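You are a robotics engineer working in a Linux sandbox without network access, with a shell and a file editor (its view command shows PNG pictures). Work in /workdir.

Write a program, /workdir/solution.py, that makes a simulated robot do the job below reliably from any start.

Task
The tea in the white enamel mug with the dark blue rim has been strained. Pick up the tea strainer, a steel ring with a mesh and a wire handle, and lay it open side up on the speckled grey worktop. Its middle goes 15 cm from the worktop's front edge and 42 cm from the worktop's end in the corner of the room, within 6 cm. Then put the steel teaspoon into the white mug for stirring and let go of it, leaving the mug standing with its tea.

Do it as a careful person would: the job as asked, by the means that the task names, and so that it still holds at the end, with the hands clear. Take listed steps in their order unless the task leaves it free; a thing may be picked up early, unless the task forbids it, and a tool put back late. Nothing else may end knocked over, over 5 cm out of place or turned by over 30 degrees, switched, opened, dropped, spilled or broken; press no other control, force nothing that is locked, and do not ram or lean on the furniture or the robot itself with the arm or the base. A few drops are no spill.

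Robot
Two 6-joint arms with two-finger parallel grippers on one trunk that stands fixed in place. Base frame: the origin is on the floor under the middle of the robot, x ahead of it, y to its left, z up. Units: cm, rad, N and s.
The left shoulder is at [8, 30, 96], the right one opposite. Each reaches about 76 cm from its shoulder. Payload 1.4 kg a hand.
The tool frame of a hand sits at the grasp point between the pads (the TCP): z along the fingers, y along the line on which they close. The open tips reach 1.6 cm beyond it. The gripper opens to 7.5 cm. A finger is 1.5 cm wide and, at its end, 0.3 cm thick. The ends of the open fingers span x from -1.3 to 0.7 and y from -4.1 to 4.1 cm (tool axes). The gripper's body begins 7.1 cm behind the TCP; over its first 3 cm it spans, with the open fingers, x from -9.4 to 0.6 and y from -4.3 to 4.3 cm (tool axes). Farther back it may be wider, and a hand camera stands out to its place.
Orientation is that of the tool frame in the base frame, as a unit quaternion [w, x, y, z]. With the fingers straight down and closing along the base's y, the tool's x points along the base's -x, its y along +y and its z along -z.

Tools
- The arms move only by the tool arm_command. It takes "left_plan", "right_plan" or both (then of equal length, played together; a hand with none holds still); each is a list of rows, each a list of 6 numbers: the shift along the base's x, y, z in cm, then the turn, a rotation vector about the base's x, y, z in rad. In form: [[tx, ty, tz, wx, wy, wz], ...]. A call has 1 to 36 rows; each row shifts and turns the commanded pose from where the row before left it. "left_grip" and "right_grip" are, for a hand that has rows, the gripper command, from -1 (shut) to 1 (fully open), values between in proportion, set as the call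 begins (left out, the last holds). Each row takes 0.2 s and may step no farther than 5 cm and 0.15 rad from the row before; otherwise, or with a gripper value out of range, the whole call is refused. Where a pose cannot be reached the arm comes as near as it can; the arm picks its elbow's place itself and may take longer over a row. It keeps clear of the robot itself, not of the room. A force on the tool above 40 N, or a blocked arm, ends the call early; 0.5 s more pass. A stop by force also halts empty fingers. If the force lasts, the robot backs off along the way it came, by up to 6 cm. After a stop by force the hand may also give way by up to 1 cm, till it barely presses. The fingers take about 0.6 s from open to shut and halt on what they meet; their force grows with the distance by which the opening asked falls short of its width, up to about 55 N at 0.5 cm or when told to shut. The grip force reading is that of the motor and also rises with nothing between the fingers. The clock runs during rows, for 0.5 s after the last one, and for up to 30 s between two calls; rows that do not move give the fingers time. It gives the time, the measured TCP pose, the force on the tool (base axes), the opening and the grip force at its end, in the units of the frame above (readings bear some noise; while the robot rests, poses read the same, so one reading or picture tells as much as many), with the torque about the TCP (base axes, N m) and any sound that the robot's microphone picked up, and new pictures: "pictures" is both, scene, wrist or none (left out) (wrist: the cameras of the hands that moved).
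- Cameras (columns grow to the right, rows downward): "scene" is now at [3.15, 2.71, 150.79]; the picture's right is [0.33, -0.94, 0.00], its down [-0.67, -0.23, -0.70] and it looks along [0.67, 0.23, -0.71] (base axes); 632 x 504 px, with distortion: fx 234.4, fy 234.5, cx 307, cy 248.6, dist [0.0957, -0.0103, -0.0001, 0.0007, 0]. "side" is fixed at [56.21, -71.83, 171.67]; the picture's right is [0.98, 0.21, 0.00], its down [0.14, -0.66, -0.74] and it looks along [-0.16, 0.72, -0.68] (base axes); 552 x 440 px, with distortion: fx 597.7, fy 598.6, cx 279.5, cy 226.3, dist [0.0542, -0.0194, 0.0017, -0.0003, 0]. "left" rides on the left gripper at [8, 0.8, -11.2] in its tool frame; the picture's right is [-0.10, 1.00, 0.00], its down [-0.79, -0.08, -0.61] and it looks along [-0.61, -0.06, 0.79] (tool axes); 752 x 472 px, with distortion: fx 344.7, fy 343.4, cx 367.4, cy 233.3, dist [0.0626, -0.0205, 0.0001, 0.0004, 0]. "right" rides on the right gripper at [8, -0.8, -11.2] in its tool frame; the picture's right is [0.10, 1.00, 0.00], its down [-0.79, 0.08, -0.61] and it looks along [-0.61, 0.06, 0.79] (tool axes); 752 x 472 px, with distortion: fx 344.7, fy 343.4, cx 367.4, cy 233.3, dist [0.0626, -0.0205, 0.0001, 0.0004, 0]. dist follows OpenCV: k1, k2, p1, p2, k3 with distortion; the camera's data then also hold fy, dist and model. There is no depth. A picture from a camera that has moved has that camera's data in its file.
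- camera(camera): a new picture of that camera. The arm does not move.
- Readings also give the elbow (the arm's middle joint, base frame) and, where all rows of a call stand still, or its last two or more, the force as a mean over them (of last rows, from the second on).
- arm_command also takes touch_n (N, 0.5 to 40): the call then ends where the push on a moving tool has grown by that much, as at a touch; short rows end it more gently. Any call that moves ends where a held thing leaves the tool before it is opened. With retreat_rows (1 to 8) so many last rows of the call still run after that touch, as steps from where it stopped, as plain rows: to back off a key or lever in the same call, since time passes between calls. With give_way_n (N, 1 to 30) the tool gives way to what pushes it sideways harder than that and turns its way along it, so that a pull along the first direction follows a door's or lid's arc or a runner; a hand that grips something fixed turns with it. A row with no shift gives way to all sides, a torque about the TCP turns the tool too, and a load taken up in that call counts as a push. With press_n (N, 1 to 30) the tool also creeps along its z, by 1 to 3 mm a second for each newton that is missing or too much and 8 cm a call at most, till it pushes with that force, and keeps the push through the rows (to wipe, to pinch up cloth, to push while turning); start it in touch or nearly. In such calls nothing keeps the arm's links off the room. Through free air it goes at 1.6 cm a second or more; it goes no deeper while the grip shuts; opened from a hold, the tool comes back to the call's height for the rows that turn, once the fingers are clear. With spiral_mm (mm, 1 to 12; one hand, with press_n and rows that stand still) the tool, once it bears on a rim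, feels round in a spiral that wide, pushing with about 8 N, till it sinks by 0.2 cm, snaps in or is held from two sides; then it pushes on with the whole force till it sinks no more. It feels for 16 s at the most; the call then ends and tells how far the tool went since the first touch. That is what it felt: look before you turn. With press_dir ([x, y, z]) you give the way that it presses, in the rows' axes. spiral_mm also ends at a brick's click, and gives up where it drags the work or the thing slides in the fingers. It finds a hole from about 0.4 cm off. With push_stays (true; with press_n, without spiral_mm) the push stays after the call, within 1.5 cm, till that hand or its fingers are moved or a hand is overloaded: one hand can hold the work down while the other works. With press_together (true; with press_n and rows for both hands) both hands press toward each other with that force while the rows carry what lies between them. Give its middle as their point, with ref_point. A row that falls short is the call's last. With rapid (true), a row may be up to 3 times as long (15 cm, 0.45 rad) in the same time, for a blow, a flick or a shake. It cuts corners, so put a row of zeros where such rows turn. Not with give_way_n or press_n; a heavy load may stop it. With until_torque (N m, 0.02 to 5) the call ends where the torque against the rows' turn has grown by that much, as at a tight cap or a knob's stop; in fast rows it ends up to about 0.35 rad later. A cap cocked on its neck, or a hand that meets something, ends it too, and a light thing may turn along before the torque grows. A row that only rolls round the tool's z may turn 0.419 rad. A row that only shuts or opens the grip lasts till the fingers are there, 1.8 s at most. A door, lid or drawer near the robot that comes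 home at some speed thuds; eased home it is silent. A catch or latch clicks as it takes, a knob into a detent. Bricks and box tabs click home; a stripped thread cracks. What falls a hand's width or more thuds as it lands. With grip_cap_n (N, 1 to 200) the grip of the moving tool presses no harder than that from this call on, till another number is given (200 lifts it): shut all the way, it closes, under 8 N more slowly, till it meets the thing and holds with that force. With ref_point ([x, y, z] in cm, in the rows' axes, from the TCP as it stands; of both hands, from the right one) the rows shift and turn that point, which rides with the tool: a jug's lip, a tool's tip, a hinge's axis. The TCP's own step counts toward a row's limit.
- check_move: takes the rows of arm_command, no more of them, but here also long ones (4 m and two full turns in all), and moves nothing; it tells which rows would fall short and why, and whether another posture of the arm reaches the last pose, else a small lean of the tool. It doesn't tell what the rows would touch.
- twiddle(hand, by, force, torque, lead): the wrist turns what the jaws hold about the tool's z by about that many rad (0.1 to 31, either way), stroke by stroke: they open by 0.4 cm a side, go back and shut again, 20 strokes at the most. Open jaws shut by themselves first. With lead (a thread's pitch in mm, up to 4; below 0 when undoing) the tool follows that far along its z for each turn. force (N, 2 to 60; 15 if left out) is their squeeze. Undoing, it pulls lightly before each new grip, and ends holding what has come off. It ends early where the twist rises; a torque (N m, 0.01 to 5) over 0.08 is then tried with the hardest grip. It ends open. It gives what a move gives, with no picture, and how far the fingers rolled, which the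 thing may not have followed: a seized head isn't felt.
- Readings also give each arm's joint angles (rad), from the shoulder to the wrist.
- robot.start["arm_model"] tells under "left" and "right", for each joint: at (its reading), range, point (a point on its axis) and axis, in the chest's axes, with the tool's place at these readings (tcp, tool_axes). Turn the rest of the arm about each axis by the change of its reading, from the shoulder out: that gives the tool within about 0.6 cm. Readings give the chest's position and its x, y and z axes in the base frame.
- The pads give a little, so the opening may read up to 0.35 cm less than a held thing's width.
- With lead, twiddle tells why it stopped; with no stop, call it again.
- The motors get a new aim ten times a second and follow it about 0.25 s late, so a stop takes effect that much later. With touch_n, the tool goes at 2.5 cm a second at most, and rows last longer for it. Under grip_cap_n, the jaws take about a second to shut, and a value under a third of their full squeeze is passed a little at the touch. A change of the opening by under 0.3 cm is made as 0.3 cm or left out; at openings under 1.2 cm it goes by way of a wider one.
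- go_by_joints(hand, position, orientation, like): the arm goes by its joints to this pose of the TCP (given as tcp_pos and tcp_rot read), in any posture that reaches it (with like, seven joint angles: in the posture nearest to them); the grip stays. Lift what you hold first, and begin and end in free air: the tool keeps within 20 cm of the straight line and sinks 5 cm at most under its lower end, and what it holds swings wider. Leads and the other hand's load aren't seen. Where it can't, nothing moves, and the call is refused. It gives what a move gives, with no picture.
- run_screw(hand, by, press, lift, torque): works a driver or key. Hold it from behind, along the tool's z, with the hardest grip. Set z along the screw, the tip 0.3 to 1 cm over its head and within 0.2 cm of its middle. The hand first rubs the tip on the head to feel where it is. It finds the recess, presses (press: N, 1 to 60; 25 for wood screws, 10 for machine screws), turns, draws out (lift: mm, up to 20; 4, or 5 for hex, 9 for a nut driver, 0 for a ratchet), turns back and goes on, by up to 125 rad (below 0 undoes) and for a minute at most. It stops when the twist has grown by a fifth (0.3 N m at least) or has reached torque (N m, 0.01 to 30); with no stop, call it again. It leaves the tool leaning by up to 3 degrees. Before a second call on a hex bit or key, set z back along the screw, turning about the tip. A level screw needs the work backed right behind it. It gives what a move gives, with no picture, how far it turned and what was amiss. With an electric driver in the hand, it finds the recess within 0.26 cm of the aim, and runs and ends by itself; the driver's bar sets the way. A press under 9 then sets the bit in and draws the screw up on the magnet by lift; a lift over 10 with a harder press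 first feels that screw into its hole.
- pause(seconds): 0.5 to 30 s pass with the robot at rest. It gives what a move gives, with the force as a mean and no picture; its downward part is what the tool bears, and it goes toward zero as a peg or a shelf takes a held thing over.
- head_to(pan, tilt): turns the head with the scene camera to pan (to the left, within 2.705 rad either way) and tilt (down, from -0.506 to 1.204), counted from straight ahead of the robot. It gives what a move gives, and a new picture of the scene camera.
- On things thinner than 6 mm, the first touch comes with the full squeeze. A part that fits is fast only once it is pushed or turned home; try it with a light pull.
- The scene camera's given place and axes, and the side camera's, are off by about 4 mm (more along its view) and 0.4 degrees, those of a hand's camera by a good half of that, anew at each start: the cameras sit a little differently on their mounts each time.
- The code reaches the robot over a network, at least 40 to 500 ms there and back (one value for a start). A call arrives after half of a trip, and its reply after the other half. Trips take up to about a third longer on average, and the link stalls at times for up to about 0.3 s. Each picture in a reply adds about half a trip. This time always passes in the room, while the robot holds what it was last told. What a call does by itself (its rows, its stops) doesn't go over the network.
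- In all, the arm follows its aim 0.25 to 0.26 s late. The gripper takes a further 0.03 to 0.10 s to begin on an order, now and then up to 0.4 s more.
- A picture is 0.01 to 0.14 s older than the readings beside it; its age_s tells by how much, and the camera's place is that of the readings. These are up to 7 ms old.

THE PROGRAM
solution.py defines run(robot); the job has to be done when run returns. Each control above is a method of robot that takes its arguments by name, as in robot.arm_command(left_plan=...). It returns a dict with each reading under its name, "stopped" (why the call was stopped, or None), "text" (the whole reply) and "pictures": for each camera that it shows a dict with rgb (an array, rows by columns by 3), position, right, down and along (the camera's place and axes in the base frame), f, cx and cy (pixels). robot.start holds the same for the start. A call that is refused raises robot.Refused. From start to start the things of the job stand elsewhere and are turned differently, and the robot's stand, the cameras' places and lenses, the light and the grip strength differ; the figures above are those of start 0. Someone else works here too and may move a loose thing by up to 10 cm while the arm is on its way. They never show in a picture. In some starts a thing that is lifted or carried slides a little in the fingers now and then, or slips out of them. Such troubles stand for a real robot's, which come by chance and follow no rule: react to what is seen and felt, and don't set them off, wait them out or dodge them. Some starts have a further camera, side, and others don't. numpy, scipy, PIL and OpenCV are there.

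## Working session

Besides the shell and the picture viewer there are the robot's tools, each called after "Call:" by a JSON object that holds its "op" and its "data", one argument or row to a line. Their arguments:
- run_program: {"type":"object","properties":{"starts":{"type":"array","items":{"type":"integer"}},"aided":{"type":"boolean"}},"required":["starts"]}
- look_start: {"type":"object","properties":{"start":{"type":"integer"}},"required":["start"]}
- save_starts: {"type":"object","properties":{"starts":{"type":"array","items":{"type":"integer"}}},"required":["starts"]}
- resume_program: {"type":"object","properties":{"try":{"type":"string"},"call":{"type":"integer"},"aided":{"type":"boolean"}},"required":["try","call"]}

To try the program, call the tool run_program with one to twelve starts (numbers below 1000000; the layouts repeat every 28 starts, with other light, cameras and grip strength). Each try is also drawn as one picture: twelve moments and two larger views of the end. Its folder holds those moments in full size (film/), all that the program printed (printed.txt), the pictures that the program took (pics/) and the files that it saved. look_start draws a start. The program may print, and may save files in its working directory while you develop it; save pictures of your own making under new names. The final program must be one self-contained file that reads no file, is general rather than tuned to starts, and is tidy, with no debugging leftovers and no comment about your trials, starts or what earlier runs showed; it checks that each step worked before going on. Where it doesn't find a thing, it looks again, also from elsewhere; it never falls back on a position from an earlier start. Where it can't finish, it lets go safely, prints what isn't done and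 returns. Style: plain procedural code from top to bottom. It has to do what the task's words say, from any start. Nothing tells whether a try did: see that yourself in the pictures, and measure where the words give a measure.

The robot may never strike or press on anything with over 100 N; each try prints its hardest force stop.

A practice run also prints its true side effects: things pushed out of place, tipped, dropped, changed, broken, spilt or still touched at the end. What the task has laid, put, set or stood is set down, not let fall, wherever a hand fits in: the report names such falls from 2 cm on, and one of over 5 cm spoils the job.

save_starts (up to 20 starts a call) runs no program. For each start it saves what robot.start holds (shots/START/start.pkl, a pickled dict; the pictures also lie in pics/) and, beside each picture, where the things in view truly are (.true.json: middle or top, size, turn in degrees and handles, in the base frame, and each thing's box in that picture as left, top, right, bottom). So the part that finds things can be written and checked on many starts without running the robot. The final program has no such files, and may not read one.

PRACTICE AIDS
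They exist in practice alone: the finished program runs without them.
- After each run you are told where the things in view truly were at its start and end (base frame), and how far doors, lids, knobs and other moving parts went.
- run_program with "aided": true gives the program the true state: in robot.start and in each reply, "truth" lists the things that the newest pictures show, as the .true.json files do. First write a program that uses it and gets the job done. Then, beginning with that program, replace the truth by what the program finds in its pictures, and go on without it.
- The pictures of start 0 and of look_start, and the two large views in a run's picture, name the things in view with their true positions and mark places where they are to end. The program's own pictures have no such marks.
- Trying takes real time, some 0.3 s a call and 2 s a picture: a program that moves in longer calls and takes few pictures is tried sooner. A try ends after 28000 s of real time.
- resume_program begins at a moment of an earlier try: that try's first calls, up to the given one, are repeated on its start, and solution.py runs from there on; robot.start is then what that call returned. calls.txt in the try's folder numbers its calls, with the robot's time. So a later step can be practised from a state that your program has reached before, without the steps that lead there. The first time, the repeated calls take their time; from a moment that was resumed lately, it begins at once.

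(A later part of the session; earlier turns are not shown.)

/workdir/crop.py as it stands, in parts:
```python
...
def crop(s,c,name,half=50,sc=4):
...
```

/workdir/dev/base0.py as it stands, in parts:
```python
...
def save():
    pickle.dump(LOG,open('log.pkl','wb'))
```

View /workdir/runs/037_start157/film.png

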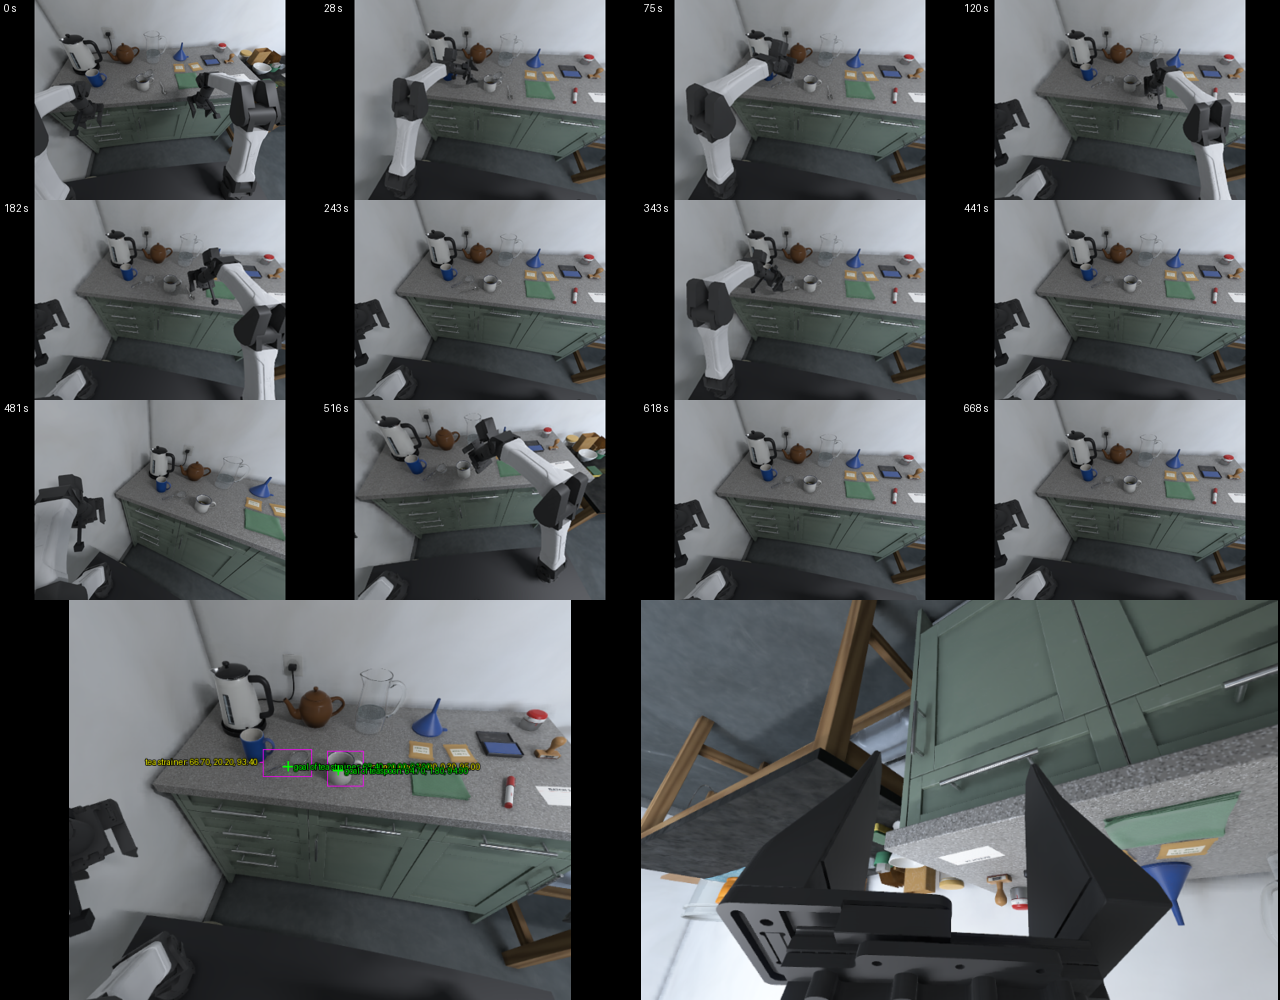

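```bash
cd /workdir && ls runs/037_start157/film; for s in 137 138 139 140 145 152 153 154 157 158 159 164; do cmp solution.py runs/037_start$s/solution.py && echo "$s same; last pics: $(ls runs/037_start$s/pics | grep png | tail -3 | tr '\n' ' ')"; grep -i "not done\|isn't done" runs/037_start$s/printed.txt; done; python3 -c "
from PIL import Image;import glob
f=sorted(glob.glob('runs/037_start157/film/*'));print([(x,Image.open(x).size) for x in f if x.endswith(('png','jpg'))][-4:])"; grep -n -i "left the tool" runs/037_start138/calls.txt runs/037_start157/calls.txt | cut -c1-260; head -5 runs/037_start138/calls.txt | cut -c1-200
```

```text
00_0s.png
01_28s.png
02_75s.png
03_120s.png
04_182s.png
05_243s.png
06_343s.png
07_441s.png
08_481s.png
09_516s.png
10_618s.png
11_668s.png
137 same; last pics: 182_right.png 184_scene.png 186_left.png 
138 same; last pics: 171_left.png 176_left.png 192_left.png 
139 same; last pics: 086_right.png 089_scene.png 092_left.png 
140 same; last pics: 098_right.png 100_scene.png 102_left.png 
145 same; last pics: 086_right.png 089_scene.png 091_left.png 
152 same; last pics: 105_right.png 108_scene.png 110_left.png 
153 same; last pics: 080_right.png 083_scene.png 085_left.png 
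154 same; last pics: 148_right.png 151_scene.png 153_left.png 
157 same; last pics: 308_right.png 310_scene.png 312_left.png 
158 same; last pics: 101_left.png 104_scene.png 106_left.png 
159 same; last pics: 078_right.png 081_scene.png 083_left.png 
164 same; last pics: 105_right.png 108_scene.png 110_left.png 
[('runs/037_start157/film/08_481s.png', (640, 400)), ('runs/037_start157/film/09_516s.png', (640, 400)), ('runs/037_start157/film/10_618s.png', (640, 400)), ('runs/037_start157/film/11_668s.png', (640, 400))]
1 2.5 s arm_command
2 5.1 s arm_command
3 6.6 s head_to
4 7.2 s camera
5 16.8 s arm_command
```

```bash
cd /workdir && python3 -c "
from PIL import Image,ImageDraw;import glob
S=[137,138,139,140,145,152,153,154,157,158,159,164]
W=Image.new('RGB',(4*480,3*330))
for i,s in enumerate(S):
    f=sorted(glob.glob(f'runs/037_start{s}/film/*.png'))[-1]
    im=Image.open(f).convert('RGB').crop((200,95,440,260)).resize((480,330),Image.LANCZOS)
    ImageDraw.Draw(im).text((4,4),str(s),fill=(255,0,0))
    W.paste(im,(i%4*480,i//4*330))
W.save('/tmp/ends_037.png')"
```

```text
(no output)
```

View /tmp/ends_037.png

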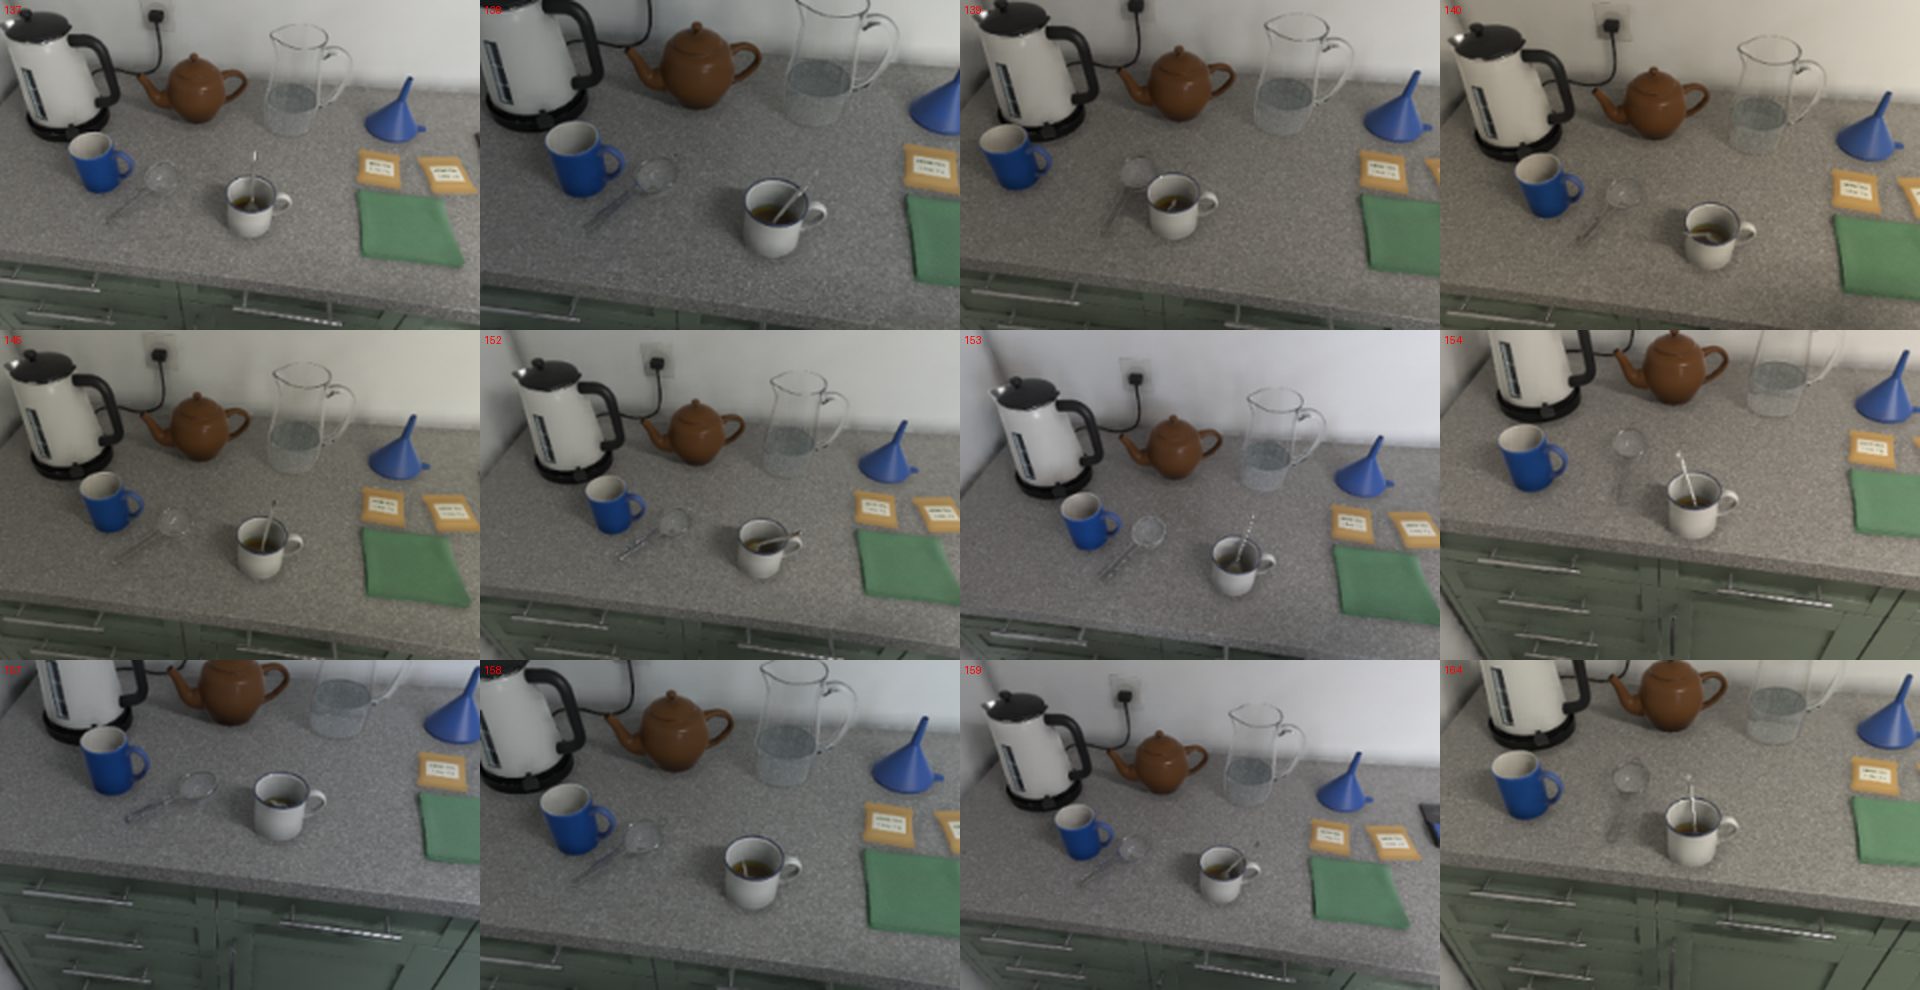

